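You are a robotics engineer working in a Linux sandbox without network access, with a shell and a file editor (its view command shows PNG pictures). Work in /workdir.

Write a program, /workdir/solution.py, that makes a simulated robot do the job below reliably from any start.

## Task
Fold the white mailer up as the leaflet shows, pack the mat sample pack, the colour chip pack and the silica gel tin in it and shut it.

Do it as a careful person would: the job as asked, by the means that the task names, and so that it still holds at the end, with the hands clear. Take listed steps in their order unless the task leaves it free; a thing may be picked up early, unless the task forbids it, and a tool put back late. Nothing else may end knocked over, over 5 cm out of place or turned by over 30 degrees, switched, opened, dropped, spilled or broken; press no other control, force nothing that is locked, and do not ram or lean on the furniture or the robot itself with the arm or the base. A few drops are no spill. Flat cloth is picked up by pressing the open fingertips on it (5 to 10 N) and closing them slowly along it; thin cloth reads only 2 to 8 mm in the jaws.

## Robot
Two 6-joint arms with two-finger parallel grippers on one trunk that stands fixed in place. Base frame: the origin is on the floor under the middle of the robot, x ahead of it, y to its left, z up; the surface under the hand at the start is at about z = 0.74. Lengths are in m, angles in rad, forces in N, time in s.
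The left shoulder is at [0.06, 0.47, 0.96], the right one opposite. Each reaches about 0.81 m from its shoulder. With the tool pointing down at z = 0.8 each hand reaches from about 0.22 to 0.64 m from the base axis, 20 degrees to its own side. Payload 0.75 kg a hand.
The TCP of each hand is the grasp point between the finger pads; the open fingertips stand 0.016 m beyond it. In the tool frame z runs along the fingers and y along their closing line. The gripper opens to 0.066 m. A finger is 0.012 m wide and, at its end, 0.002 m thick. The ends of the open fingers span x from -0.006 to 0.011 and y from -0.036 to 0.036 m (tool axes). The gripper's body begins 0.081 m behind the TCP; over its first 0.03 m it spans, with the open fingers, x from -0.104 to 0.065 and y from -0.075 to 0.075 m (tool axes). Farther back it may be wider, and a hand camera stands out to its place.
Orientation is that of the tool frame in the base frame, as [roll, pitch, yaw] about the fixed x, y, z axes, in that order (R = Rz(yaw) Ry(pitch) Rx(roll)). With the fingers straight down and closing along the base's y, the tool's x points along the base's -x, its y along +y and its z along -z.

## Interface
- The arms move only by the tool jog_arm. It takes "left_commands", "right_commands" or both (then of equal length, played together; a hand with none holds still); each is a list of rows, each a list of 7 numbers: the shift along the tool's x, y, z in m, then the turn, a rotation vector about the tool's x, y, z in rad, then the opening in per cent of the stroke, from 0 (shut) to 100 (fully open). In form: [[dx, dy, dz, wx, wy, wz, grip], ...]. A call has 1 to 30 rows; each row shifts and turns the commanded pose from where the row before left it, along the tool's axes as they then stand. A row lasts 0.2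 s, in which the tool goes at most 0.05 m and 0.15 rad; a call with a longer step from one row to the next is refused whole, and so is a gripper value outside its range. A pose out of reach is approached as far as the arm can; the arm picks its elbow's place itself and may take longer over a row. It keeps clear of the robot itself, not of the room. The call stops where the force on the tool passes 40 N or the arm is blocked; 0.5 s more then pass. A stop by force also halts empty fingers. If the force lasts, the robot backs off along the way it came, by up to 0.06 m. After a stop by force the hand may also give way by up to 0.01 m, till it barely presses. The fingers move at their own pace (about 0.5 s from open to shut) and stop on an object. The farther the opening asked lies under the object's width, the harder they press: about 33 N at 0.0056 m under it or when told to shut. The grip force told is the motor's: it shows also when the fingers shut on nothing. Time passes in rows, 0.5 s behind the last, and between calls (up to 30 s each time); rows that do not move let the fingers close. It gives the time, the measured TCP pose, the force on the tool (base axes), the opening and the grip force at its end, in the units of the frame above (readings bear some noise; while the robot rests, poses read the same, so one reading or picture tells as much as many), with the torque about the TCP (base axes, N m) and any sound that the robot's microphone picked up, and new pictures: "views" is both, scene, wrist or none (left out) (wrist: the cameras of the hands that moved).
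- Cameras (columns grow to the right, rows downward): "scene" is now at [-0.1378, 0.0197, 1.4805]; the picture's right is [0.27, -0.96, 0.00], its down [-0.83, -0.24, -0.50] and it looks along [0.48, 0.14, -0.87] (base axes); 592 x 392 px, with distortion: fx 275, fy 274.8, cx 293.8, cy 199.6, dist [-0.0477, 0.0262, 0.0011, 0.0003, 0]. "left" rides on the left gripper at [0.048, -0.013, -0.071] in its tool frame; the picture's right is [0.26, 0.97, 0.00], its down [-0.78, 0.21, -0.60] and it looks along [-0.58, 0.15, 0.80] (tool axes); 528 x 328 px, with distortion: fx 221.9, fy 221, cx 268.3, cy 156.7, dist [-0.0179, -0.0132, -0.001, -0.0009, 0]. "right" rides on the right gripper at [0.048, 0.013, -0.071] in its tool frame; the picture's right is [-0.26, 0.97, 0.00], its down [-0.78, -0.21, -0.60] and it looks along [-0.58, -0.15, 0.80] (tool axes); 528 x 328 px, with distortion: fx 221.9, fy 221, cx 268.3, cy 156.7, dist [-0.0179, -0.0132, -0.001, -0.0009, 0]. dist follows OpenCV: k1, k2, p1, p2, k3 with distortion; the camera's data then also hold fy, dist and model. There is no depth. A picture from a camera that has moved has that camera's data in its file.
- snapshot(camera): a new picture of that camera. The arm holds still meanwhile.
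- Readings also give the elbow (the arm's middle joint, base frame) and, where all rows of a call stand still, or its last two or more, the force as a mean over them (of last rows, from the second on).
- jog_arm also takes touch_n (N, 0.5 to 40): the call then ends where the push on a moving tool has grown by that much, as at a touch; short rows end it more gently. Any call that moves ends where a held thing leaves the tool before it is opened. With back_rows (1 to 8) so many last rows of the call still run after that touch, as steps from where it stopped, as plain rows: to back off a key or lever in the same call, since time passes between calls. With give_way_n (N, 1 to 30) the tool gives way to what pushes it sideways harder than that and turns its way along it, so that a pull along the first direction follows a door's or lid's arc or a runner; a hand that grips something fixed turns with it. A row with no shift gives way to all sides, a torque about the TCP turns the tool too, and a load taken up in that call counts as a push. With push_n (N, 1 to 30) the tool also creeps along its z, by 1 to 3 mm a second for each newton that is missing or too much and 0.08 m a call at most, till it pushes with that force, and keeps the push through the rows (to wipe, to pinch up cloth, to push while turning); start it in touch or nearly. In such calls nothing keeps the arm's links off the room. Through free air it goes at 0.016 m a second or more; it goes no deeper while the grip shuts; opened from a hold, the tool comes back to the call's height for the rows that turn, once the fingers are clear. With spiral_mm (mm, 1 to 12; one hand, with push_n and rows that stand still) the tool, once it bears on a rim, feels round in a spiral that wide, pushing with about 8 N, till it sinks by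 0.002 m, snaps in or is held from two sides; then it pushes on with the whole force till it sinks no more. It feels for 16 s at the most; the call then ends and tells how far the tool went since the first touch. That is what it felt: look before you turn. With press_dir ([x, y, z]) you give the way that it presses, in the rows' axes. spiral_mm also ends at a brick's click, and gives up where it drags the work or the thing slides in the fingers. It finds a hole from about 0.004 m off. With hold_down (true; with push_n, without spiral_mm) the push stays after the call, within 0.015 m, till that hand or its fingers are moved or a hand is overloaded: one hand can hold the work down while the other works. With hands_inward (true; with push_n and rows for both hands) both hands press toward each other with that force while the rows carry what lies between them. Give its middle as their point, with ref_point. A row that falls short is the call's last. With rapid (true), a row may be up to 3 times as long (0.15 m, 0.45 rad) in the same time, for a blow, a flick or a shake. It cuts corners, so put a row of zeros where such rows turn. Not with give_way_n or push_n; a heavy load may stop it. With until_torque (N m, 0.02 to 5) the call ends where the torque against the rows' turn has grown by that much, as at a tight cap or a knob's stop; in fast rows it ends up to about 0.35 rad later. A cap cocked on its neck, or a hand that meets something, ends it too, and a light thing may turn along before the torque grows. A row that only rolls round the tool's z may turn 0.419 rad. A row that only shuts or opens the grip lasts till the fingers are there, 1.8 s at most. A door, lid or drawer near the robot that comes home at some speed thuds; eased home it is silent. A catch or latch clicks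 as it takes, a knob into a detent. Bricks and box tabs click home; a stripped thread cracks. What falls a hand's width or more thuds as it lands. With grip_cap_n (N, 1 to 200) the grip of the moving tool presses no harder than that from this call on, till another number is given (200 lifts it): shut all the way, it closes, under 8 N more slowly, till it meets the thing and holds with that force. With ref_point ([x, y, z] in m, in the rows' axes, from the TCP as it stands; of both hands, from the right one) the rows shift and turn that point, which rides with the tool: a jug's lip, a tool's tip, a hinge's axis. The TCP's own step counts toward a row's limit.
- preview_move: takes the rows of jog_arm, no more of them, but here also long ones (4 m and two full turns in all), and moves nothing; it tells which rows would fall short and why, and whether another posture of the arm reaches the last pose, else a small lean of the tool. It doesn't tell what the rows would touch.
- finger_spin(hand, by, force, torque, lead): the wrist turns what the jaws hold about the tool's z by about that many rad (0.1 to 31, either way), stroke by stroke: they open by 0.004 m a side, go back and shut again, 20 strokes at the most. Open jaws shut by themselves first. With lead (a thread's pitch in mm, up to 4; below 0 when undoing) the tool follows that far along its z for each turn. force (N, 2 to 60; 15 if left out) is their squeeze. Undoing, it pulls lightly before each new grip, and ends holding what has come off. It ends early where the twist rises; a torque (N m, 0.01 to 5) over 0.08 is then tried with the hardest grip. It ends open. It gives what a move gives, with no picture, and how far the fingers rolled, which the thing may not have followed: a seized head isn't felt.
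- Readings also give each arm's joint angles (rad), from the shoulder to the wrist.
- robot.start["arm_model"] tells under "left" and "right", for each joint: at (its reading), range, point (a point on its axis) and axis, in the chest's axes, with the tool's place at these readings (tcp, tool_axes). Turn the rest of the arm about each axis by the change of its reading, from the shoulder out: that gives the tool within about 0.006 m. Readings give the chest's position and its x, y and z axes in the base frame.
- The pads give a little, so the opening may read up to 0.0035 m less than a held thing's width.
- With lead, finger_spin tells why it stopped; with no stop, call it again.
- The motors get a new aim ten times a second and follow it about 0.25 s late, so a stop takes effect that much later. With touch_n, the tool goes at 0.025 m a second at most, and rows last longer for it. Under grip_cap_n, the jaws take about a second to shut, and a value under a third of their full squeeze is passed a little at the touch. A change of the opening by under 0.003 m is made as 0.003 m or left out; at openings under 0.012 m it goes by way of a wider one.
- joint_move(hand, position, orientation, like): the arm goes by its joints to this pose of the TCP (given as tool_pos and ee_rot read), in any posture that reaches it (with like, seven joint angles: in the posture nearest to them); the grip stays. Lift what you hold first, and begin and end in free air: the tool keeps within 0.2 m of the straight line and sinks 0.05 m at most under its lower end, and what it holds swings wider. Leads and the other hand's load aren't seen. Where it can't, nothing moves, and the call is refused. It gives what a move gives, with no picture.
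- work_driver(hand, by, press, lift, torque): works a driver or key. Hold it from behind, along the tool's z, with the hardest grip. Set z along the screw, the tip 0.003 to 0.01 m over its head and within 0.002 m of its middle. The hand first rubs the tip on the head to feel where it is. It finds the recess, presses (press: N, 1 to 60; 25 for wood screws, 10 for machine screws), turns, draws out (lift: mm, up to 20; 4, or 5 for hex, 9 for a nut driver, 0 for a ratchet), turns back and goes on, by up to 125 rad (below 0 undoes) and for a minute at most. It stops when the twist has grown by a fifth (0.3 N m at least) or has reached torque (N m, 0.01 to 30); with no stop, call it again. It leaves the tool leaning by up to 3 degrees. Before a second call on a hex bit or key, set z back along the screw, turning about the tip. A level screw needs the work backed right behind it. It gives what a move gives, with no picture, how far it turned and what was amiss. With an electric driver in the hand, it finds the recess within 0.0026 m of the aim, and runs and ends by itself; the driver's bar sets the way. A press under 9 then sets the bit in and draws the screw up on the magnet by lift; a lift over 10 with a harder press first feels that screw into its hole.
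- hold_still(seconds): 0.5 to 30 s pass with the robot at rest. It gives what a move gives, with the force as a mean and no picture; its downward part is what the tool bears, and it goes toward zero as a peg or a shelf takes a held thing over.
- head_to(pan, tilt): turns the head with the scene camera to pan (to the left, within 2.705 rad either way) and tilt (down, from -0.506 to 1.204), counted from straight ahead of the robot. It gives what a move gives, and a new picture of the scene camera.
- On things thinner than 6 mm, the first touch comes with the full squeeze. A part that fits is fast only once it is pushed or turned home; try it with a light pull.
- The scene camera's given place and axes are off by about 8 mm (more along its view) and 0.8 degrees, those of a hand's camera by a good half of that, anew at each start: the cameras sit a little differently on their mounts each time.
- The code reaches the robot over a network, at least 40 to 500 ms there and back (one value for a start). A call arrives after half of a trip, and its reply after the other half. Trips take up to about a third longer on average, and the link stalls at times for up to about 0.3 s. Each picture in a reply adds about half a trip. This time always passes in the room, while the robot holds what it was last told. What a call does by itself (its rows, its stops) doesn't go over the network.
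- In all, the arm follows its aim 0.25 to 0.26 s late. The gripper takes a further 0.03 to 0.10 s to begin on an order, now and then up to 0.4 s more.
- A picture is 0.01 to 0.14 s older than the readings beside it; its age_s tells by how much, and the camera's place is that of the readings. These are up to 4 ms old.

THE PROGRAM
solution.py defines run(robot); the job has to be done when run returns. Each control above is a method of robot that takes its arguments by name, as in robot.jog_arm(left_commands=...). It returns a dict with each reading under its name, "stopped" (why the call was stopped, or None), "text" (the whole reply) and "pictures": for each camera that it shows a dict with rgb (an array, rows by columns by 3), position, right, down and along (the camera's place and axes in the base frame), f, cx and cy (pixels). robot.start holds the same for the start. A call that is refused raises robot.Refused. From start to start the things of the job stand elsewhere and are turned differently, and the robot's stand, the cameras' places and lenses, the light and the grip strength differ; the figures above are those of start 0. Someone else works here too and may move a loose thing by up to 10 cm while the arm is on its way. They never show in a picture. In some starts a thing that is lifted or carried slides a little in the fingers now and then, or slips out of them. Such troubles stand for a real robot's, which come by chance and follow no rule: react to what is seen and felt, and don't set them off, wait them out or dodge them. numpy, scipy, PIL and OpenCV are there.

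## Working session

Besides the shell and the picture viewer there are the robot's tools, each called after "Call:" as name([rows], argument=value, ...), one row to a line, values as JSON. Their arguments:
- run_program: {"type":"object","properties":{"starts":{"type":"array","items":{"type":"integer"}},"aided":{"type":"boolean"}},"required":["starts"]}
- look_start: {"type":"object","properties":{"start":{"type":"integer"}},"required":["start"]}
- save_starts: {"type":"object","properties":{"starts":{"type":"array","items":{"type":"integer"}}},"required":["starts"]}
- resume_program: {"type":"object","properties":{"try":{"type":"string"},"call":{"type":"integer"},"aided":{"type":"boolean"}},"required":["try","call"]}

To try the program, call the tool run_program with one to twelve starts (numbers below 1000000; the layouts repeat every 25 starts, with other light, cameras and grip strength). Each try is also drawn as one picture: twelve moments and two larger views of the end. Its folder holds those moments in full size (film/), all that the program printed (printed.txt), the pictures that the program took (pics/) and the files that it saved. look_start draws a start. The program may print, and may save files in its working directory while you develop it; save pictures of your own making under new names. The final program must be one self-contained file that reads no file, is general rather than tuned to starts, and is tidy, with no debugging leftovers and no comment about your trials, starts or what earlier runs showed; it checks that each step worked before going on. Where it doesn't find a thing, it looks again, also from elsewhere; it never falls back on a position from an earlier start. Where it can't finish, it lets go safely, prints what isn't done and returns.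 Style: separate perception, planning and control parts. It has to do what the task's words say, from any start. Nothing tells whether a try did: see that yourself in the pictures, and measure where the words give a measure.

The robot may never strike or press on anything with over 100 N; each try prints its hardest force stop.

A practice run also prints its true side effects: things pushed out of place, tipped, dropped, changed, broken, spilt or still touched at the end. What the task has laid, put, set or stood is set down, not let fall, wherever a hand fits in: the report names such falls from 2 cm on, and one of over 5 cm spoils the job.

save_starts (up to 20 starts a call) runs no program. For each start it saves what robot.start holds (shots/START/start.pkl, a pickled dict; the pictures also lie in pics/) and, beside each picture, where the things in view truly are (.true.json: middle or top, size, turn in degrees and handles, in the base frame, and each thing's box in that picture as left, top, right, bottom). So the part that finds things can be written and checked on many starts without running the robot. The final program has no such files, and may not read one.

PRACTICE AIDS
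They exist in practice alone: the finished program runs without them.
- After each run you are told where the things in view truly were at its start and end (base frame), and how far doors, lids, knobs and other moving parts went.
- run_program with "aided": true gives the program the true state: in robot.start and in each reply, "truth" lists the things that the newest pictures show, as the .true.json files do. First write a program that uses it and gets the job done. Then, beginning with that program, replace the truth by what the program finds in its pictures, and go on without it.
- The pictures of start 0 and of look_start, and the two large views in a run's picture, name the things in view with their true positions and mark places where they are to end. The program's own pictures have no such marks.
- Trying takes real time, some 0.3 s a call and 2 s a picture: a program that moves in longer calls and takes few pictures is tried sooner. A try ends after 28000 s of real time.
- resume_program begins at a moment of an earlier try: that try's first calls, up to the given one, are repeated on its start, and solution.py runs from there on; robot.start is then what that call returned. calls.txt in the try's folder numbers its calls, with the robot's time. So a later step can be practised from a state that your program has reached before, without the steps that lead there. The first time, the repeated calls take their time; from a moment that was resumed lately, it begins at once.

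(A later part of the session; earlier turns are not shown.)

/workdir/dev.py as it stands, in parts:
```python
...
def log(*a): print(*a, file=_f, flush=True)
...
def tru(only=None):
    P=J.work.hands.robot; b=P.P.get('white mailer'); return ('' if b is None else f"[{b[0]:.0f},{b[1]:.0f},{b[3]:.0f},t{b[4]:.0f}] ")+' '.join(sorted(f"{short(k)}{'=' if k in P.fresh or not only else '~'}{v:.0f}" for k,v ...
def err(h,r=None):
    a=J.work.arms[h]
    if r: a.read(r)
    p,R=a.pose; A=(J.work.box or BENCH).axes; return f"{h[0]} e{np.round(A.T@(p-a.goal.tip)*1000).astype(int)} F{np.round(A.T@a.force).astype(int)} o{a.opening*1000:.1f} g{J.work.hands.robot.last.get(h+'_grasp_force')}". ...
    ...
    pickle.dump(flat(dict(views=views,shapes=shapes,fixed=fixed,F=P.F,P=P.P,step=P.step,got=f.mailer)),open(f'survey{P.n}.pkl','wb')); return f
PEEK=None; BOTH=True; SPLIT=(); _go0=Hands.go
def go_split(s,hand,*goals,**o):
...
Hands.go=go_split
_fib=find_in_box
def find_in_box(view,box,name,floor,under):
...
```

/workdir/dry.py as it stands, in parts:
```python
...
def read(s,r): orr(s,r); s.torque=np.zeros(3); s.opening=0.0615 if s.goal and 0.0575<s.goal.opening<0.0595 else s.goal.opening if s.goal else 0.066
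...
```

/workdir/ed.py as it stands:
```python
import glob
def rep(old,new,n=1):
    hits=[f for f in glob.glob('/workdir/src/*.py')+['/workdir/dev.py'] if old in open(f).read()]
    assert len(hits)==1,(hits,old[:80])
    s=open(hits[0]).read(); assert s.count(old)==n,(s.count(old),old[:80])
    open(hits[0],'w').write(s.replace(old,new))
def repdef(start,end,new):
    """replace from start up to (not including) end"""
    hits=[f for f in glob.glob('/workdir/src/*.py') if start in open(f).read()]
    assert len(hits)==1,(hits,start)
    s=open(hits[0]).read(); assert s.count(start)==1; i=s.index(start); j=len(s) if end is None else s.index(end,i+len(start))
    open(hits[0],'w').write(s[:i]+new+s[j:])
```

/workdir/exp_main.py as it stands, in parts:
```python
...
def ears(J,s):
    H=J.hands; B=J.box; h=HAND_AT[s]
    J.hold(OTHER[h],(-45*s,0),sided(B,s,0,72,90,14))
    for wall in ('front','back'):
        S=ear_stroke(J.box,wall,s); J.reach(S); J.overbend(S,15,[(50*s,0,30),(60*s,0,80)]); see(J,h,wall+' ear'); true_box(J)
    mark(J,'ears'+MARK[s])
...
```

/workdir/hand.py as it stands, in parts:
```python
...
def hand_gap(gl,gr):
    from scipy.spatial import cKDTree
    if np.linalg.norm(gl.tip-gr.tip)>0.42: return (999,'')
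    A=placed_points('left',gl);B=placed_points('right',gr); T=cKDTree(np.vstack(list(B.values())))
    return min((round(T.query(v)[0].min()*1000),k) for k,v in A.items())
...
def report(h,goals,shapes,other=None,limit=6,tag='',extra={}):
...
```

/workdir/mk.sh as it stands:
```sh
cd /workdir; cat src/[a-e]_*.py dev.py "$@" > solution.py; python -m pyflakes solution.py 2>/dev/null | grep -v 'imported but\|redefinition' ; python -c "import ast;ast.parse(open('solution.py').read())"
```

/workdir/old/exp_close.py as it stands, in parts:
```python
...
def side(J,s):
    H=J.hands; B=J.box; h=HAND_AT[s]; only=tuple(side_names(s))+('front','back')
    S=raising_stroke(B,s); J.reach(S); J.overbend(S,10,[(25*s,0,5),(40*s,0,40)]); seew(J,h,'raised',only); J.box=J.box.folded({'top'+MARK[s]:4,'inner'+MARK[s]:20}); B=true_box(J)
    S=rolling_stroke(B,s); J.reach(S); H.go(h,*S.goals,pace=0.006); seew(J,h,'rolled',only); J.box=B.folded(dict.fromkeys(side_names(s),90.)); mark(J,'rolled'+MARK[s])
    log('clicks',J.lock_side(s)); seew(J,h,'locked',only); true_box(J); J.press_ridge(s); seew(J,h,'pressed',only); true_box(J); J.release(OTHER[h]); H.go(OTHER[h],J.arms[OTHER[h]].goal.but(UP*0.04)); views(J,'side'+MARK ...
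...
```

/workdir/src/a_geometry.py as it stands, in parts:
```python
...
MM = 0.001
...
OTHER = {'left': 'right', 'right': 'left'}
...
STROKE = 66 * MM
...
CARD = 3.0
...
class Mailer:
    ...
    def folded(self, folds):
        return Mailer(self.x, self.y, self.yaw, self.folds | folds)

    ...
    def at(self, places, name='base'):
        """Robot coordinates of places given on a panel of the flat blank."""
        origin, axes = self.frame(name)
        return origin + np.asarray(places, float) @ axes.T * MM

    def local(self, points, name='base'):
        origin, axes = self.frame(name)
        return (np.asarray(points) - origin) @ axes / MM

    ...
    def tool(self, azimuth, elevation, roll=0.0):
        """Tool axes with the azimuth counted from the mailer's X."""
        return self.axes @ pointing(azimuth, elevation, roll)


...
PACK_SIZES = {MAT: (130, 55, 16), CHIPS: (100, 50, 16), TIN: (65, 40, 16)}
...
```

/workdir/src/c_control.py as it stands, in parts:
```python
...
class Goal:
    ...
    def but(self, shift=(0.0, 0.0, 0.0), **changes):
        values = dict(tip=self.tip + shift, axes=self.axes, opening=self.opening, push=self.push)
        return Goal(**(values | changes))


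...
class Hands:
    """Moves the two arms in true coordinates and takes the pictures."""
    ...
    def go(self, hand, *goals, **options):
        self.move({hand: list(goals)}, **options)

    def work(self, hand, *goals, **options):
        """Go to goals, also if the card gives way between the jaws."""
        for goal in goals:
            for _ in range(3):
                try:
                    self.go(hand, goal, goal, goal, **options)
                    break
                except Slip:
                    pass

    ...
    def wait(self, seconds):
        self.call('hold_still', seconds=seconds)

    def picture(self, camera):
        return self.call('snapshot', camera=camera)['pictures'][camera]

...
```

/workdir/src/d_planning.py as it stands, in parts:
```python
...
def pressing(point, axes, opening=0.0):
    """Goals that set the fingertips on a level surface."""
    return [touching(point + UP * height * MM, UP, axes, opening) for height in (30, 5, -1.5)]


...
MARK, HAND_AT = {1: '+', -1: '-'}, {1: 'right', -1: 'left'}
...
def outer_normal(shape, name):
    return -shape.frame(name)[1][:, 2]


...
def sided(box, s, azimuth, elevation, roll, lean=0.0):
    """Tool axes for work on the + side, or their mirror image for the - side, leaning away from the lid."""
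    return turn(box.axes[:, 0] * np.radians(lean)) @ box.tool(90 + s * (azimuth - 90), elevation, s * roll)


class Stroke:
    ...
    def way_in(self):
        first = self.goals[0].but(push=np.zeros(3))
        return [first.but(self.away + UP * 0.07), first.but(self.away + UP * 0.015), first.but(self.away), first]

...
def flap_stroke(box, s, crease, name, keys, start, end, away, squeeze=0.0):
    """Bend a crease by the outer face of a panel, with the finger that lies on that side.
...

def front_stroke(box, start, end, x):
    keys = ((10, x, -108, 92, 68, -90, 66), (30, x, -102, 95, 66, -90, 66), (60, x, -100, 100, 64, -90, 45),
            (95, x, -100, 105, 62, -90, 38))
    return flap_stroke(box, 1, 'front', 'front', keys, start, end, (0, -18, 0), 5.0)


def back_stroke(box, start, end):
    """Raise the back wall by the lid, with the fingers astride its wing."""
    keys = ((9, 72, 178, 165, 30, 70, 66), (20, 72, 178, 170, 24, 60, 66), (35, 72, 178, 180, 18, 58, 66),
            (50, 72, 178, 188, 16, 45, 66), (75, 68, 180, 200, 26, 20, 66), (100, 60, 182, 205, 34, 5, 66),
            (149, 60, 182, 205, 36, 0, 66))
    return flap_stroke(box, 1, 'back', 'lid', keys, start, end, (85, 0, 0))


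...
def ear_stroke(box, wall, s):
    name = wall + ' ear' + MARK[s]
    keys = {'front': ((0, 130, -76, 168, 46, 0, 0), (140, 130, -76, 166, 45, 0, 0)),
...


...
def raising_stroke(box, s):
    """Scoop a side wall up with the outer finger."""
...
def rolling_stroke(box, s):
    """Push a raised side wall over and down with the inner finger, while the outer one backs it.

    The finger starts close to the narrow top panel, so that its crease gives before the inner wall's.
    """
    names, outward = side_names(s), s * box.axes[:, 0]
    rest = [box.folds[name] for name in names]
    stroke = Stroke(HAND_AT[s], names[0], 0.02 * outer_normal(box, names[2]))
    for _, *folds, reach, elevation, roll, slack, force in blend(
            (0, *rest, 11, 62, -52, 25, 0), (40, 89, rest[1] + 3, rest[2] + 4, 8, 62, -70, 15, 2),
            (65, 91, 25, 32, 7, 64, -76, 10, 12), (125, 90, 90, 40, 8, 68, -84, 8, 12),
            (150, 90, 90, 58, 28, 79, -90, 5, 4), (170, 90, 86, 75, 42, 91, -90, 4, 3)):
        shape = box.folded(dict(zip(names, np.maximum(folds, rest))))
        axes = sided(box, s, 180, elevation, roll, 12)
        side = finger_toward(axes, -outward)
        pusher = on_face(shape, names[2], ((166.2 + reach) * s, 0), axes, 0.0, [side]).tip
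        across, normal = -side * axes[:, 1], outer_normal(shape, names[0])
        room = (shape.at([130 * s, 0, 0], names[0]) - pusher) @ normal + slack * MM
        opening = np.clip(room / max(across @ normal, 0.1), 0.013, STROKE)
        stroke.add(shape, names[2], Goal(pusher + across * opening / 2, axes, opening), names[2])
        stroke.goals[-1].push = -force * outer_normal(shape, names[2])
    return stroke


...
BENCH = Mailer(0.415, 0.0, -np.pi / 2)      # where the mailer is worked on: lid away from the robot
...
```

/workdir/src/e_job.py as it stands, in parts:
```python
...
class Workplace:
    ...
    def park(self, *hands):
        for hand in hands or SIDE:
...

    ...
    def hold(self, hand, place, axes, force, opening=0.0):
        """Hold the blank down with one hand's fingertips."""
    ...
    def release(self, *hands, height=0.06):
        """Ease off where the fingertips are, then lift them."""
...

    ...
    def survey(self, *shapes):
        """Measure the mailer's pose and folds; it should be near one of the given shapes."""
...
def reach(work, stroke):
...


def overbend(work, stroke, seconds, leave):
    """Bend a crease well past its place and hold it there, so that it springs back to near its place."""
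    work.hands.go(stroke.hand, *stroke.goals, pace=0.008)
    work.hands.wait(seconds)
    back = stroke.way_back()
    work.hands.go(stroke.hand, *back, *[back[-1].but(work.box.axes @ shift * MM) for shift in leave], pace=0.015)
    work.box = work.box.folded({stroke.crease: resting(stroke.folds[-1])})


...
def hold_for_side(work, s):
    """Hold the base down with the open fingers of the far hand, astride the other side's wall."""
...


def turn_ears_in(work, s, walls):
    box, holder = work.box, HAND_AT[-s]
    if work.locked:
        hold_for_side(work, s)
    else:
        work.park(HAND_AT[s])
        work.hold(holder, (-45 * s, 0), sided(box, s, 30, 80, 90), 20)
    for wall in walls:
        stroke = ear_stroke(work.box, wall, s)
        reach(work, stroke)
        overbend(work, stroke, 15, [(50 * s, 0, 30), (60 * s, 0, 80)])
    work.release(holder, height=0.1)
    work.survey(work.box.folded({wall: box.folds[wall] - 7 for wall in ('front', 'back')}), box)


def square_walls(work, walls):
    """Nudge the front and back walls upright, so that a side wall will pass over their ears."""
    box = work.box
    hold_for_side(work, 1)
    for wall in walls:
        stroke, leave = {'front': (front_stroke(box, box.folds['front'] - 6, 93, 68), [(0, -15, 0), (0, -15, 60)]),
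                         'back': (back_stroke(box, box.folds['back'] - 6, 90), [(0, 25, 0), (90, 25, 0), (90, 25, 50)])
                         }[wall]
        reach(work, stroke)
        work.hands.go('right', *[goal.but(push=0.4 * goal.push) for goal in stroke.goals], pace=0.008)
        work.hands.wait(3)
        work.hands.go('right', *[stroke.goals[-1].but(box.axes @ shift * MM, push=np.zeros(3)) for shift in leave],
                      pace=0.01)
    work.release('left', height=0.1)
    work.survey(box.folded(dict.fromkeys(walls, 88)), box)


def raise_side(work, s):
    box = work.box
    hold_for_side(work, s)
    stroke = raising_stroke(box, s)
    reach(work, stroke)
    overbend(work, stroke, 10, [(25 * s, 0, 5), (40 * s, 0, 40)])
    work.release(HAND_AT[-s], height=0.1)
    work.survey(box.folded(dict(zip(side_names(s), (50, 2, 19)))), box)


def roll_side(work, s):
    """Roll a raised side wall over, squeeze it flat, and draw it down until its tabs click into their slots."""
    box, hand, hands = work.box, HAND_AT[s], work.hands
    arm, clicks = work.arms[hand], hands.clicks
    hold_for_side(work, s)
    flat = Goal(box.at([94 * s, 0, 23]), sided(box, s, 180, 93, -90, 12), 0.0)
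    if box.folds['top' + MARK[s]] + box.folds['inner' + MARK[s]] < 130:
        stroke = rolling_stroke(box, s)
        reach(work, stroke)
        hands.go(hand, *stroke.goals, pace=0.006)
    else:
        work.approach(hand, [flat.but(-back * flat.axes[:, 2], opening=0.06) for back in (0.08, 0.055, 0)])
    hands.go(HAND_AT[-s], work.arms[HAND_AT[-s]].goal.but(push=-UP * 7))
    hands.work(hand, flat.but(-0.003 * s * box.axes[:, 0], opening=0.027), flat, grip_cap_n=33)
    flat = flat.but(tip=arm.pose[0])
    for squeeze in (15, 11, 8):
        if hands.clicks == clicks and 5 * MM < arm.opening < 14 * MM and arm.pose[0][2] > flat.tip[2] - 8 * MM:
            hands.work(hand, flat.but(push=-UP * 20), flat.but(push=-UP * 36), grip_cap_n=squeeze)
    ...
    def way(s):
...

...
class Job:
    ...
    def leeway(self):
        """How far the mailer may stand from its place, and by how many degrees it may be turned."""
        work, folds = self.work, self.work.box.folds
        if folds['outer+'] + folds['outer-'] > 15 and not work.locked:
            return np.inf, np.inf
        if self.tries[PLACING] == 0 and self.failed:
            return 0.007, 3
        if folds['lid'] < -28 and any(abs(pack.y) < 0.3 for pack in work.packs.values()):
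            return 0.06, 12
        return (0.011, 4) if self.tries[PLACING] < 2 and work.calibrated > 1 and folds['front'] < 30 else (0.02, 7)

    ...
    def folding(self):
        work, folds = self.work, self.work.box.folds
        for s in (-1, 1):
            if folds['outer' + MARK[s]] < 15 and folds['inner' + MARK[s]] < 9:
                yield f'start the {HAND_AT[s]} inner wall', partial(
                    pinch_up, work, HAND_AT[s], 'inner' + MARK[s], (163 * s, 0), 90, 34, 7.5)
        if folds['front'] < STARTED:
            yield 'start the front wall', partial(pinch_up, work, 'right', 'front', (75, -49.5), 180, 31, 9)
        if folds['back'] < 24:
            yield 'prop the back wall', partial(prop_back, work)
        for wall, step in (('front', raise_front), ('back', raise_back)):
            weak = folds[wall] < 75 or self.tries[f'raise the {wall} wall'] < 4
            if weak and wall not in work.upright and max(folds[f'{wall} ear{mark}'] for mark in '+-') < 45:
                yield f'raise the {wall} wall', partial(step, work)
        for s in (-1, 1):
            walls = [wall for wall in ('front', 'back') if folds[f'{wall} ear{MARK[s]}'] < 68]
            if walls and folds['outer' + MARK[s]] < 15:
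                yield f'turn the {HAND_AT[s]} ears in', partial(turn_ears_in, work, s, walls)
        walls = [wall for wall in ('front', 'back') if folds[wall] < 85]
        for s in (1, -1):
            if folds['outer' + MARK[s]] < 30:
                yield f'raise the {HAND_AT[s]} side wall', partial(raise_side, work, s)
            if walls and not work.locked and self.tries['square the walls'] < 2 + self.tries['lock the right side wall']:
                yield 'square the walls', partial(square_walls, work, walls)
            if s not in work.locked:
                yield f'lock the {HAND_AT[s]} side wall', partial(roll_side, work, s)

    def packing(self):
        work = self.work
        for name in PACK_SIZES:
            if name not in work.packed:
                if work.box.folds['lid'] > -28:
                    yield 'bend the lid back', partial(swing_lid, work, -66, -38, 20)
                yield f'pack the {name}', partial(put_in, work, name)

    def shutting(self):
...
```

```bash
cd /workdir
awk '/^def grip_wall/,/^def pinch_up/' src/e_job.py; awk '/^def swing_lid/,/^class Job/' src/e_job.py; sed -n 345,420p src/d_planning.py
```

```text
def grip_wall(work, s, height):
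    hand, wall = HAND_AT[s], on_wall(work.box, s, height, 0.03)
    work.park(OTHER[hand])
    work.approach(hand, [wall.but((height - above) * MM * wall.axes[:, 2]) for above in (100, 75, height)])
    work.hands.work(hand, wall.but(opening=0.0), grip_cap_n=200)
    if not 5 * MM < work.arms[hand].opening < 14 * MM:
        raise Trouble('the side wall is not in the jaws')


def leave_wall(work, s):
    hand, arm = HAND_AT[s], work.arms[HAND_AT[s]]
    eased = arm.goal.but(tip=arm.pose[0], push=np.zeros(3))
    work.hands.work(hand, eased, eased.but(opening=0.03))
    work.hands.go(hand, eased.but(-0.08 * eased.axes[:, 2], opening=0.03), pace=0.012)


def shift_by_wall(work, target, *sides):
    """Grip one of these locked side walls and slide the box to a target."""
    poses = slide_poses(work.box, target, work.bounds)
    ways = {s: [on_wall(pose, s, 44) for pose in poses] for s in sides}
    s = max(sides, key=lambda s: choose_bend(HAND_AT[s], ways[s])[1])
    grip_wall(work, s, 44)
    work.hands.go(HAND_AT[s], *ways[s], pace=0.01)
    work.hands.settle(HAND_AT[s], 2 * MM)
    work.box = target
    leave_wall(work, s)
    work.survey()


# ---------------------------------------------------------------------------- the walls

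def pinch_up(work, hand, name, place, azimuth, tilt, squeeze):
def swing_lid(work, held, free, seconds):
    """While the left hand holds the box by its wall, bend the lid to one fold and let it go at another."""
    box, hands, holder = work.box, work.hands, work.arms['left']
    grip_wall(work, -1, 24)
    hands.work('left', holder.goal.but(tip=holder.pose[0], push=2 * box.axes[:, 0] - UP * 24))
    fold, aside = box.folds['lid'], box.axes[:, 0] * 0.09
    grip, way = on_lid(box, fold, STROKE), [on_lid(box, angle) for angle in spaced(fold, held, 6)]
    work.travel('right', grip.but(aside), grip, *way)
    hands.go('right', grip.but(aside), grip.but(aside), grip, pace=0.012)
    hands.work('right', on_lid(box, fold), grip_cap_n=200)
    hands.go('right', *way, pace=0.01)
    hands.wait(seconds)
    hands.go('right', *[on_lid(box, angle) for angle in spaced(held, free, 6)], pace=0.01)
    work.box, grip = box.folded({'lid': free}), on_lid(box, free, STROKE)
    hands.work('right', grip)
    hands.go('right', grip.but(aside), pace=0.015)
    leave_wall(work, -1)
    work.survey(work.box, box)


def turn_wings_in(work):
    """Take both wings, turn them square to the lid, and bring the lid down so that they enter the box."""
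    box, hands, lid = work.box, work.hands, work.box.folds['lid']

    def both(goals_at, **options):
        hands.move({HAND_AT[s]: goals_at(s) for s in (1, -1)}, **options)

    def way(s):
        wing = box.folds['wing' + MARK[s]]
        return ([on_wing(box, s, lid + (2 - lid) * share, wing + (98 - wing) * share).but(push=-UP * 3)
                 for share in spaced(0, 1, 1 / 14)]
                + [on_wing(box, s, fold, 98).but(push=-UP * 4) for fold in spaced(2, 58, 5)])

    grips = {s: on_wing(box, s, lid, box.folds['wing' + MARK[s]], 0.04) for s in (1, -1)}
    work.park('left')
    for s, grip in grips.items():
        above = grip.but(-0.05 * grip.axes[:, 2])
        work.travel(HAND_AT[s], above, grip, *way(s))
        hands.go(HAND_AT[s], above, above)
        hands.settle(HAND_AT[s])
    both(lambda s: [grips[s]], pace=0.01)
    for s, grip in grips.items():
        hands.work(HAND_AT[s], grip.but(opening=0.0), grip_cap_n=200)
    both(way, pace=0.008)
    hands.wait(20)
    work.box = box.folded({'lid': 33, 'wing+': 87, 'wing-': 87})
    loose = {s: on_wing(box, s, 57, 93, 0.012) for s in (1, -1)}
    both(lambda s: [loose[s]] * 3)
    both(lambda s: [loose[s].but(-0.026 * loose[s].axes[:, 2] + box.axes @ shift * MM)
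                    for shift in ((0, 0, 0), (45 * s, 0, 5), (60 * s, 0, 60))], pace=0.01)
    work.survey(work.box, box)


def hold_by_ridge(work):
    """Hold the box down with the left hand's open fingers on top of its side wall, outside the lid's way."""
    box = work.box
    work.park('right')
    on = Goal(box.at([-97, 0, 65.5]), sided(box, -1, 180, 54, 180), STROKE)
    work.approach('left', [on.but(UP * 0.03 - box.axes[:, 0] * 0.025), on.but(UP * 0.007), on.but(-UP * 0.002)])
    work.bear_down(25.0, 'left', inward=4.5 * box.axes[:, 0])


def leave_ridge(work):
    work.release('left', height=0.012)
    work.hands.go('left', work.arms['left'].goal.but(UP * 0.04 - work.box.axes[:, 0] * 0.03))


def bend_tuck(work):
    box, hands = work.box, work.hands
    lid, tuck = box.folds['lid'] + 2, box.folds['tuck']
    hold_by_ridge(work)
    way = [on_tuck(box, lid + (50 - lid) * share, tuck + (92 - tuck) * share) for share in spaced(0, 1, 1 / 14)]
    grip = on_tuck(box, lid, tuck, 0.05)
    aside = grip.but(-0.05 * grip.axes[:, 2])
    work.travel('right', aside, grip, *way)
    hands.go('right', aside, aside, grip, pace=0.01)
    hands.work('right', grip.but(opening=0.0), grip_cap_n=200)
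    hands.go('right', *way, pace=0.01)
    hands.wait(15)
    hands.go('right', on_tuck(box, 46, 75), on_tuck(box, 42, 60), pace=0.01)
    work.box, loose = box.folded({'lid': 39, 'tuck': 52}), on_tuck(box, 41, 55, 0.03)
    hands.work('right', loose)
    hands.go('right', loose.but(-0.05 * loose.axes[:, 2]), pace=0.012)
    leave_ridge(work)
    work.survey(work.box, box)


def shut_lid(work):
    box, hands = work.box, work.hands
    hold_by_ridge(work)
    first, *way = shutting_goals(box)
    work.approach('right', [first.but(-back * first.axes[:, 2]) for back in (0.05, 0.012, 0)], *way)
    hands.go('right', *way, pace=0.005)
    work.box = box.folded({'lid': 85, 'tuck': 96})
    hands.go('right', way[-1].but(tip=work.arms['right'].pose[0], push=-UP * 12))
    hands.wait(20)
    work.release('right')
    leave_ridge(work)
    work.survey(work.box, box.folded({'lid': 50, 'tuck': 72}))


def press_lid(work):
    work.park('left')
    path = pressing(work.box.at([0, -32, 64]), work.box.tool(150, 75, 0))
    work.approach('right', [path[0].but(UP * 0.03), *path])
    work.hands.go('right', *[path[-1].but(push=-UP * force) for force in (6, 12, 18)], pace=0.004)
    work.hands.wait(25)
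    work.release('right')
    work.survey(work.box.folded({'lid': 90, 'tuck': 92}))


# ======================================================================================
# The job
# ======================================================================================

PLACING = 'slide the mailer to its place'


class Job:
    return holding(shape, 'wing' + MARK[s], (112 * s, 184), -90 - 9 * s, s, opening, -3)


def on_tuck(box, lid, tuck, opening=0.0):
    return holding(box.folded({'lid': lid, 'tuck': tuck}), 'tuck', (68, 245), 192, -1, opening)


def over_corner(shape, on_flap, hover, slack):
    """A goal with one fingertip on the tuck flap and the other on the lid, astride the crease between them."""
    crease, slant = PANELS['tuck'].pivot[1], np.radians(20)
    flap, lid = shape.at([10, crease + on_flap, -slack], 'tuck'), shape.at([10, crease - 24, -hover], 'lid')
    across = unit(flap - lid)
    square = np.cross(across, shape.axes[:, 0])
    square *= -np.sign(square[2])
    along = turn(-across * slant) @ square
    return Goal((flap + lid) / 2 - square * 5.5 * MM * np.sin(slant),
                np.column_stack([np.cross(across, along), across, along]), np.linalg.norm(flap - lid))


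def shutting_goals(box):
    """Curl the tuck flap in with one finger while the other brings the lid down, then guide it home."""
    lid, tuck, goals = box.folds['lid'], box.folds['tuck'], []
    for _, *folds, on_flap, hover, slack, inward, downward in blend(
            (0, lid, tuck, 38, 5, 0, 0, 0), (30, lid + 6, max(tuck, 80), 37, 4, 0, 3, 0),
            (55, max(lid + 7, 52), 105, 34, 1, 0, 5, 1), (66, max(lid + 8, 57), 117, 32, 0, 0, 5.5, 2),
            (76, 67, 114, 31, 0, 0, 5, 3), (84, 73, 103, 28, 0, 10, 1, 5), (100, 88, 92, 25, 0, 18, 0, 7), step=4):
        shape = box.folded(dict(zip(('lid', 'tuck'), folds)))
        push = -inward * outer_normal(shape, 'tuck') - downward * outer_normal(shape, 'lid')
        goals.append(over_corner(shape, on_flap, hover, slack).but(push=push))
    return goals


# ----------------------------------------------------------------------- carrying a pack

def gripping(pack, half_turns, lean):
    """A goal with the open fingertips beside a pack's long sides, leaning along its length."""
    axes = pointing(np.degrees(pack.yaw) + 180 * half_turns, 90 - lean)
    return Goal(pack.origin + UP * (6 + 5 * np.sin(np.radians(abs(lean)))) * MM, axes, STROKE)


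def grip_room(travel, goal):
    """The room that a grip leaves to the arm's limits; below zero if it cannot be taken."""
    bend, room = choose_bend(travel.hand, [goal.but(UP * 0.08), goal])
    if bend < 0 or min(travel.clearance(goal.tip + UP * height, goal.axes, 0) for height in (0, 0.04)) < 2 * MM:
        return -1.0
    return min(room, 0.35)


def plan_carry(travel, pack, target, steepest):
    """The lean and the half turns of grips on a pack and at its target: the most upright that leave room."""
    best, free = (0.02, None), Travel(travel.hand, STROKE, np.zeros((0, 3)))
    for lean in range(-steepest, steepest + 1, 10):
        rooms = [max((grip_room(around, gripping(place, half_turns, lean)), half_turns) for half_turns in (0, 1))
                 for around, place in ((travel, pack), (free, target))]
        merit = min(rooms[0][0], rooms[1][0]) * (1 - abs(lean) / 100)
        if merit > best[0]:
            best = (merit, (lean, rooms[0][1], rooms[1][1]))
    return best[1]


def plan_drag(travel, pack):
    """Goals that set the fingertips on a pack, and a shift that takes it toward easy reach; or None."""
    way = np.array([0.4, 0.36 * SIDE[travel.hand], TABLE]) - pack.origin
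    way *= min(1.0, 0.08 / np.linalg.norm(way))
    spot, best = pack.origin + UP * pack.size[2] + 0.01 * unit(way), (0.02, None)
    for swing, elevation, roll in product(range(-150, 181, 30), (75, 60, 45), (0, 180)):
        path = pressing(spot, pointing(bearing(travel.hand, spot) + swing, elevation, roll))
        room = min(grip_room(travel, path[-1]), choose_bend(travel.hand, [*path, path[-1].but(way)])[1])
        best = max(best, (room * elevation / 75, (path, way)), key=lambda option: option[0])
    return best[1]


def work_area(poses):
    """Points that the packs have to keep clear of: where the blank passes, and where the hands go low."""
    low = np.vstack([box_points((0.27, -0.28), (0.68, 0.28), 0.015), box_points((0.48, -0.32), (0.68, -0.28), 0.015)])
    return np.vstack([np.c_[low, np.full(len(low), TABLE)]] + [pose.cloud() for pose in poses])
```

```bash
cd /workdir; python - <<'E'
from ed import *
rep('''    def work(self, hand, *goals, **options):''','''    def creep(self, hand, *goals, pace=0.008):
        """Go to near goals one by one, so that the arm and the card come to rest at each."""
        for goal in goals:
            self.go(hand, goal, pace=pace)

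    def work(self, hand, *goals, **options):''')
rep("    work.hands.go(stroke.hand, *stroke.goals, pace=0.008)\n    work.hands.wait(seconds)","    work.hands.creep(stroke.hand, *stroke.goals)\n    work.hands.wait(seconds)")
rep("        hands.go(hand, *stroke.goals, pace=0.006)","        hands.creep(hand, *stroke.goals, pace=0.006)")
rep("(125, 90, 90, 40, 8, 68, -84, 8, 12),\n            (150, 90, 90, 58, 28, 79, -90, 5, 4), (170, 90, 86, 75, 42, 91, -90, 4, 3)):","(125, 90, 90, 40, 8, 68, -84, 5, 11),\n            (150, 90, 90, 58, 28, 79, -90, 4, 4), (170, 90, 86, 75, 42, 91, -90, 4, 2)):")
rep("        stroke.goals[-1].push = -force * outer_normal(shape, names[2])\n","        push = -force * outer_normal(shape, names[2])\n        stroke.goals[-1].push = push - outward * max(push @ outward, 0)\n")
rep('''def turn_ears_in(work, s, walls):
    box, holder = work.box, HAND_AT[-s]
    if work.locked:
        hold_for_side(work, s)
    else:
        work.park(HAND_AT[s])
        work.hold(holder, (-45 * s, 0), sided(box, s, 30, 80, 90), 20)
''','''def hold_base(work, s):
    """Hold the base down between its walls with the far hand, for work on one side."""
    if work.locked:
        hold_for_side(work, s)
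    else:
        work.park(HAND_AT[s])
        work.hold(HAND_AT[-s], (-45 * s, 0), sided(work.box, s, 30, 80, 90), 20)


def turn_ears_in(work, s, walls):
    box, holder = work.box, HAND_AT[-s]
    hold_base(work, s)
''')
rep('''    box = work.box
    hold_for_side(work, 1)
    for wall in walls:''','''    box = work.box
    if box.folds['outer-'] < 15:
        hold_for_side(work, 1)
    else:
        hold_base(work, 1)
    for wall in walls:''')
repdef("        walls = [wall for wall in ('front', 'back') if folds[wall] < 85]","    def packing(self):",'''        walls = [wall for wall in ('front', 'back') if folds[wall] < 85]
        if walls and not work.locked and self.tries['square the walls'] < 2 + self.tries['lock the left side wall']:
            yield 'square the walls', partial(square_walls, work, walls)
        for s in (-1, 1):
            if work.locked and folds['lid'] > -28 and not work.packed:
                yield 'bend the lid back', partial(swing_lid, work, -66, -38, 20)
            if folds['outer' + MARK[s]] < 30:
                yield f'raise the {HAND_AT[s]} side wall', partial(raise_side, work, s)
            if s not in work.locked:
                yield f'lock the {HAND_AT[s]} side wall', partial(roll_side, work, s)

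''')
rep("if folds['lid'] < -28 and any(","if len(work.locked) == 2 and folds['lid'] < -28 and any(")
s=open('dev.py').read()
a=s.index("PEEK=None;"); b=s.index("_fib=find_in_box")
s=s[:a]+'''PEEK=None; BOTH=True; SPLIT=(); _creep=Hands.creep
def creep(s,hand,*goals,**o):
    if sys._getframe(1).f_code.co_name in SPLIT and any(t in s.robot.step for t in TRACE):
        if PEEK: s.picture(PEEK)
        for g in goals:
            _creep(s,hand,g,**o); log('    -',s.robot.n,np.round(J.work.box.local(g.tip)).astype(int),err(hand),*([err(OTHER[hand])] if BOTH else []),tru(ONLY))
    else: _creep(s,hand,*goals,**o)
Hands.creep=creep
'''+s[b:]
open('dev.py','w').write(s)
E
cat > t2.py <<'E'
from lib import *
box=BENCH.folded({'front':80,'back':75,'outer-':50,'inner-':18,'front ear+':84,'front ear-':84,'back ear+':84,'back ear-':84})
H=pressing(box.at([-45,0,CARD]),sided(box,1,30,80,90))[-1]
report('left',[H],[box],tag='holder',limit=25)
for nm,st in (('front',front_stroke(box,74,93,68)),('back',back_stroke(box,69,90))):
    print(nm,[hand_gap(H,g) for g in st.way_in()+st.goals])
E
python t2.py; sed -n '/def folding/,/def shutting/p' src/e_job.py
```

```text
holder bend 1 room 0.34 n 1 fing/front:13.3@0 fing/front ear-:14.5@0 rail/inner-:15.7@0 rail/front:19.1@0 rail/front ear-:19.5@0 fing/back ear-:20.3@0 cam/back ear-:22.5@0
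front [(43, 'd405'), (15, 'd405'), (2, 'd405'), (2, 'd405'), (2, 'd405'), (2, 'd405'), (1, 'd405'), (1, 'd405')]
back [(169, 'rail'), (149, 'rail'), (147, 'rail'), (71, 'rail'), (71, 'rail'), (67, 'rail'), (63, 'rail'), (63, 'rail')]
    def folding(self):
        work, folds = self.work, self.work.box.folds
        for s in (-1, 1):
            if folds['outer' + MARK[s]] < 15 and folds['inner' + MARK[s]] < 9:
                yield f'start the {HAND_AT[s]} inner wall', partial(
                    pinch_up, work, HAND_AT[s], 'inner' + MARK[s], (163 * s, 0), 90, 34, 7.5)
        if folds['front'] < STARTED:
            yield 'start the front wall', partial(pinch_up, work, 'right', 'front', (75, -49.5), 180, 31, 9)
        if folds['back'] < 24:
            yield 'prop the back wall', partial(prop_back, work)
        for wall, step in (('front', raise_front), ('back', raise_back)):
            weak = folds[wall] < 75 or self.tries[f'raise the {wall} wall'] < 4
            if weak and wall not in work.upright and max(folds[f'{wall} ear{mark}'] for mark in '+-') < 45:
                yield f'raise the {wall} wall', partial(step, work)
        for s in (-1, 1):
            walls = [wall for wall in ('front', 'back') if folds[f'{wall} ear{MARK[s]}'] < 68]
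            if walls and folds['outer' + MARK[s]] < 15:
                yield f'turn the {HAND_AT[s]} ears in', partial(turn_ears_in, work, s, walls)
        walls = [wall for wall in ('front', 'back') if folds[wall] < 85]
        if walls and not work.locked and self.tries['square the walls'] < 2 + self.tries['lock the left side wall']:
            yield 'square the walls', partial(square_walls, work, walls)
        for s in (-1, 1):
            if work.locked and folds['lid'] > -28 and not work.packed:
                yield 'bend the lid back', partial(swing_lid, work, -66, -38, 20)
            if folds['outer' + MARK[s]] < 30:
                yield f'raise the {HAND_AT[s]} side wall', partial(raise_side, work, s)
            if s not in work.locked:
                yield f'lock the {HAND_AT[s]} side wall', partial(roll_side, work, s)

    def packing(self):
        work = self.work
        for name in PACK_SIZES:
            if name not in work.packed:
                if work.box.folds['lid'] > -28:
                    yield 'bend the lid back', partial(swing_lid, work, -66, -38, 20)
                yield f'pack the {name}', partial(put_in, work, name)

    def shutting(self):
```

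```bash
cd /workdir; python - <<'E'
from ed import *
rep('''def hold_base(work, s):
    """Hold the base down between its walls with the far hand, for work on one side."""
    if work.locked:
        hold_for_side(work, s)
    else:
        work.park(HAND_AT[s])
        work.hold(HAND_AT[-s], (-45 * s, 0), sided(work.box, s, 30, 80, 90), 20)


def turn_ears_in(work, s, walls):
    box, holder = work.box, HAND_AT[-s]
    hold_base(work, s)
''','''def turn_ears_in(work, s, walls):
    box, holder = work.box, HAND_AT[-s]
    if work.locked:
        hold_for_side(work, s)
    else:
        work.park(HAND_AT[s])
        work.hold(holder, (-45 * s, 0), sided(box, s, 30, 80, 90), 20)
''')
repdef("def square_walls(work, walls):","def raise_side(",'''def square_walls(work, walls):
    """Nudge the front and back walls upright, so that a side wall will pass over their ears."""
    box, s = work.box, 1 if work.box.folds['outer-'] < 15 else -1
    hold_for_side(work, s)
    for wall in walls:
        if wall == 'front':
            stroke, leave = front_stroke(box, box.folds[wall] - 6, 93, 68, s), [(0, -15, 0), (0, -15, 60)]
        else:
            stroke, leave = back_stroke(box, box.folds[wall] - 6, 90, s), [(0, 25, 0), (90 * s, 25, 0), (90 * s, 25, 50)]
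        reach(work, stroke)
        work.hands.creep(stroke.hand, *[goal.but(push=0.4 * goal.push) for goal in stroke.goals])
        work.hands.wait(3)
        work.hands.go(stroke.hand, *[stroke.goals[-1].but(box.axes @ shift * MM, push=np.zeros(3)) for shift in leave],
                      pace=0.01)
    work.release(HAND_AT[-s], height=0.1)
    work.survey(box.folded(dict.fromkeys(walls, 88)), box)


''')
rep("def front_stroke(box, start, end, x):","def front_stroke(box, start, end, x, s=1):")
rep("flap_stroke(box, 1, 'front', 'front'","flap_stroke(box, s, 'front', 'front'")
rep("def back_stroke(box, start, end):","def back_stroke(box, start, end, s=1):")
rep("flap_stroke(box, 1, 'back', 'lid'","flap_stroke(box, s, 'back', 'lid'")
repdef("        for s in (-1, 1):\n            if work.locked and folds['lid']","    def shutting(self):",'''        for s in (-1, 1):
            if s not in work.locked:
                if work.locked:
                    yield from self.clearing_lid()
                if folds['outer' + MARK[s]] < 30:
                    yield f'raise the {HAND_AT[s]} side wall', partial(raise_side, work, s)
                yield f'lock the {HAND_AT[s]} side wall', partial(roll_side, work, s)

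    def clearing_lid(self):
        """Once a side holds the back wall, the lid can be bent out of the hands' way."""
        if self.work.box.folds['lid'] > -28:
            yield 'bend the lid back', partial(swing_lid, self.work, -66, -38, 20)

    def packing(self):
        for name in PACK_SIZES:
            if name not in self.work.packed:
                yield from self.clearing_lid()
                yield f'pack the {name}', partial(put_in, self.work, name)

''')
E
cat > t2.py <<'E'
from lib import *
def mg(H,h,st):
    G=st.way_in()+st.goals; r=[hand_gap(*((H,g) if h=='left' else (g,H))) for g in G]; i=int(np.argmin([x[0] for x in r])); return r[i],i,len(G)
box=BENCH.folded({'front':86,'back':86,'front ear+':-18,'front ear-':-18,'back ear+':-18,'back ear-':-18})
for s in (-1,1):
    H=pressing(box.at([-45*s,0,CARD]),sided(box,s,30,80,90))[-1]
    for w in ('front','back'): print('ear',s,w,mg(H,HAND_AT[-s],ear_stroke(box,w,s)))
    H=pressing(box.at([-93*s,3,CARD]),sided(box,-s,180,93,-90,13),STROKE)[-1]
    for w in ('front','back'): print(' ear, side holder',s,w,mg(H,HAND_AT[-s],ear_stroke(box,w,s)))
    print('sq front',mg(H,HAND_AT[-s],front_stroke(box,74,93,68,s)),'back',mg(H,HAND_AT[-s],back_stroke(box,69,90,s)))
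    b=box.folded({'inner'+MARK[s]:16}); print('raise',mg(H,HAND_AT[-s],raising_stroke(b,s)),'roll',mg(H,HAND_AT[-s],rolling_stroke(b.folded({'outer'+MARK[s]:50}),s)))
b=BENCH.folded({'back':44})
H=pressing(b.at([-22,22,CARD]),b.tool(0,55,0))[-1]; print('scoop',mg(H,'left',front_stroke(b,14,95,28)))
H=pressing(b.at([-55,31,CARD]),b.tool(0,55,0))[-1]; print('over',mg(H,'left',front_stroke(b,48,151,45)))
E
python t2.py
cat > exp.py <<'E'
RESUME=[('093_start1',397),('093_start3',362),('093_start9',459)]; STEPS=1; TRACE=('ears',); SPLIT=('overbend',); ONLY=('front','back')
E
sh mk.sh exp.py
```

```text
ear -1 front ((65, 'd405'), 29, 30)
ear -1 back ((70, 'rail'), 29, 30)
 ear, side holder -1 front ((92, 'd405'), 29, 30)
 ear, side holder -1 back ((99, 'rail'), 29, 30)
sq front ((23, 'd405'), 7, 8) back ((93, 'fing'), 7, 8)
raise ((42, 'fing'), 19, 20) roll ((24, 'rail'), 30, 31)
ear 1 front ((65, 'rail'), 29, 30)
ear 1 back ((70, 'rail'), 29, 30)
 ear, side holder 1 front ((92, 'rail'), 29, 30)
 ear, side holder 1 back ((99, 'rail'), 29, 30)
sq front ((23, 'wrist'), 7, 8) back ((93, 'rail'), 7, 8)
raise ((42, 'rail'), 19, 20) roll ((24, 'rail'), 30, 31)
scoop ((14, 'd405'), 16, 17)
over ((19, 'd405'), 18, 20)
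```

Call:
resume_program(try="093_start3", call=362, aided=true)

```text
start 3: the program ran to its end; ended at 858 s after 84 calls; force stops 0; side effects: none; picture: runs/100_start3/film.png
truly, at the start (base frame, m): white mailer middle [0.395, 0.149, 0.741], turned 96.0 degrees; mat sample pack middle [0.427, -0.337, 0.748], turned 158.0 degrees; white mailer inside top [0.391, 0.149, 0.743], turned 96.0 degrees; colour chip pack middle [0.317, 0.409, 0.748], turned -133.0 degrees; silica gel tin middle [0.507, 0.401, 0.748], turned 135.0 degrees; white mailer left back ear middle [0.326, 0.023, 0.741], turned to 0.0 degrees (shut 90.0, open 0.0); white mailer left outer wall middle [0.408, 0.021, 0.741], turned to -0.0 degrees (shut 90.0, open 0.0); white mailer left wall top middle [0.412, -0.013, 0.741], turned to 0.0 degrees (shut 90.0, open 0.0); white mailer left inner wall middle [0.415, -0.046, 0.741], turned to 0.0 degrees (shut 90.0, open 0.0); white mailer left lid wing middle [0.243, 0.023, 0.741], turned to 0.0 degrees (shut 90.0, open 0.0); white mailer back wall middle [0.312, 0.141, 0.741], turned to -0.0 degrees (shut 90.0, open 0.0); white mailer left front ear middle [0.488, 0.04, 0.741], turned to -0.0 degrees (shut 90.0, open 0.0); white mailer lid middle [0.231, 0.132, 0.741], turned to -0.0 degrees (shut 90.0, open 0.0); white mailer front wall middle [0.477, 0.158, 0.741], turned to 0.0 degrees (shut 90.0, open 0.0); white mailer right inner wall middle [0.375, 0.344, 0.741], turned to 0.0 degrees (shut 90.0, open 0.0); white mailer right wall top middle [0.378, 0.311, 0.741], turned to 0.0 degrees (shut 90.0, open 0.0)
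truly, at the end (base frame, m): white mailer middle [0.415, 0.003, 0.741], turned -87.0 degrees; mat sample pack middle [0.437, -0.369, 0.748], turned 179.0 degrees; white mailer inside top [0.419, 0.004, 0.743], turned -87.0 degrees; colour chip pack middle [0.339, 0.438, 0.748], turned -1.0 degrees; silica gel tin middle [0.507, 0.401, 0.748], turned 135.0 degrees; white mailer right front ear middle [0.359, -0.117, 0.769], turned to -9.5 degrees (shut 90.0, open 0.0); white mailer left front ear middle [0.375, 0.101, 0.774], turned to 79.4 degrees (shut 90.0, open 0.0); white mailer front wall middle [0.357, 0.001, 0.771], turned to 79.3 degrees (shut 90.0, open 0.0); white mailer left back ear middle [0.448, 0.104, 0.775], turned to 79.1 degrees (shut 90.0, open 0.0); white mailer left lid wing middle [0.489, 0.116, 0.85], turned to 0.4 degrees (shut 90.0, open 0.0); white mailer left outer wall middle [0.409, 0.132, 0.741], turned to 0.0 degrees (shut 90.0, open 0.0); white mailer right lid wing middle [0.497, -0.102, 0.851], turned to 6.0 degrees (shut 90.0, open 0.0); white mailer right outer wall middle [0.421, -0.125, 0.742], turned to 0.0 degrees (shut 90.0, open 0.0); white mailer left wall top middle [0.408, 0.166, 0.742], turned to 1.1 degrees (shut 90.0, open 0.0); white mailer left inner wall middle [0.406, 0.198, 0.75], turned to 15.6 degrees (shut 90.0, open 0.0); white mailer right wall top middle [0.423, -0.159, 0.742], turned to 0.1 degrees (shut 90.0, open 0.0)
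truly, parts that move: white mailer left back ear turns from 90 (shut) to 0 (open) degrees: 0 at the start, -27.8 to 133.3 on the way, 79.1 at the end; white mailer left outer wall turns from 90 (shut) to 0 (open) degrees: -0 at the start, -0.2 to 0.9 on the way, 0 at the end; white mailer left wall top turns from 90 (shut) to 0 (open) degrees: 0 at the start, 0 to 4.4 on the way, 1.1 at the end; white mailer left inner wall turns from 90 (shut) to 0 (open) degrees: 0 at the start, 0 to 34.6 on the way, 15.6 at the end; white mailer left lid wing turns from 90 (shut) to 0 (open) degrees: 0 at the start, 0 to 0.5 on the way, 0.4 at the end; white mailer back wall turns from 90 (shut) to 0 (open) degrees: -0 at the start, -0.3 to 148.1 on the way, 75.9 at the end; white mailer left front ear turns from 90 (shut) to 0 (open) degrees: -0 at the start, -22.3 to 133.5 on the way, 79.4 at the end; white mailer lid turns from 90 (shut) to 0 (open) degrees: -0 at the start, -0 to 14 on the way, 0.6 at the end
```

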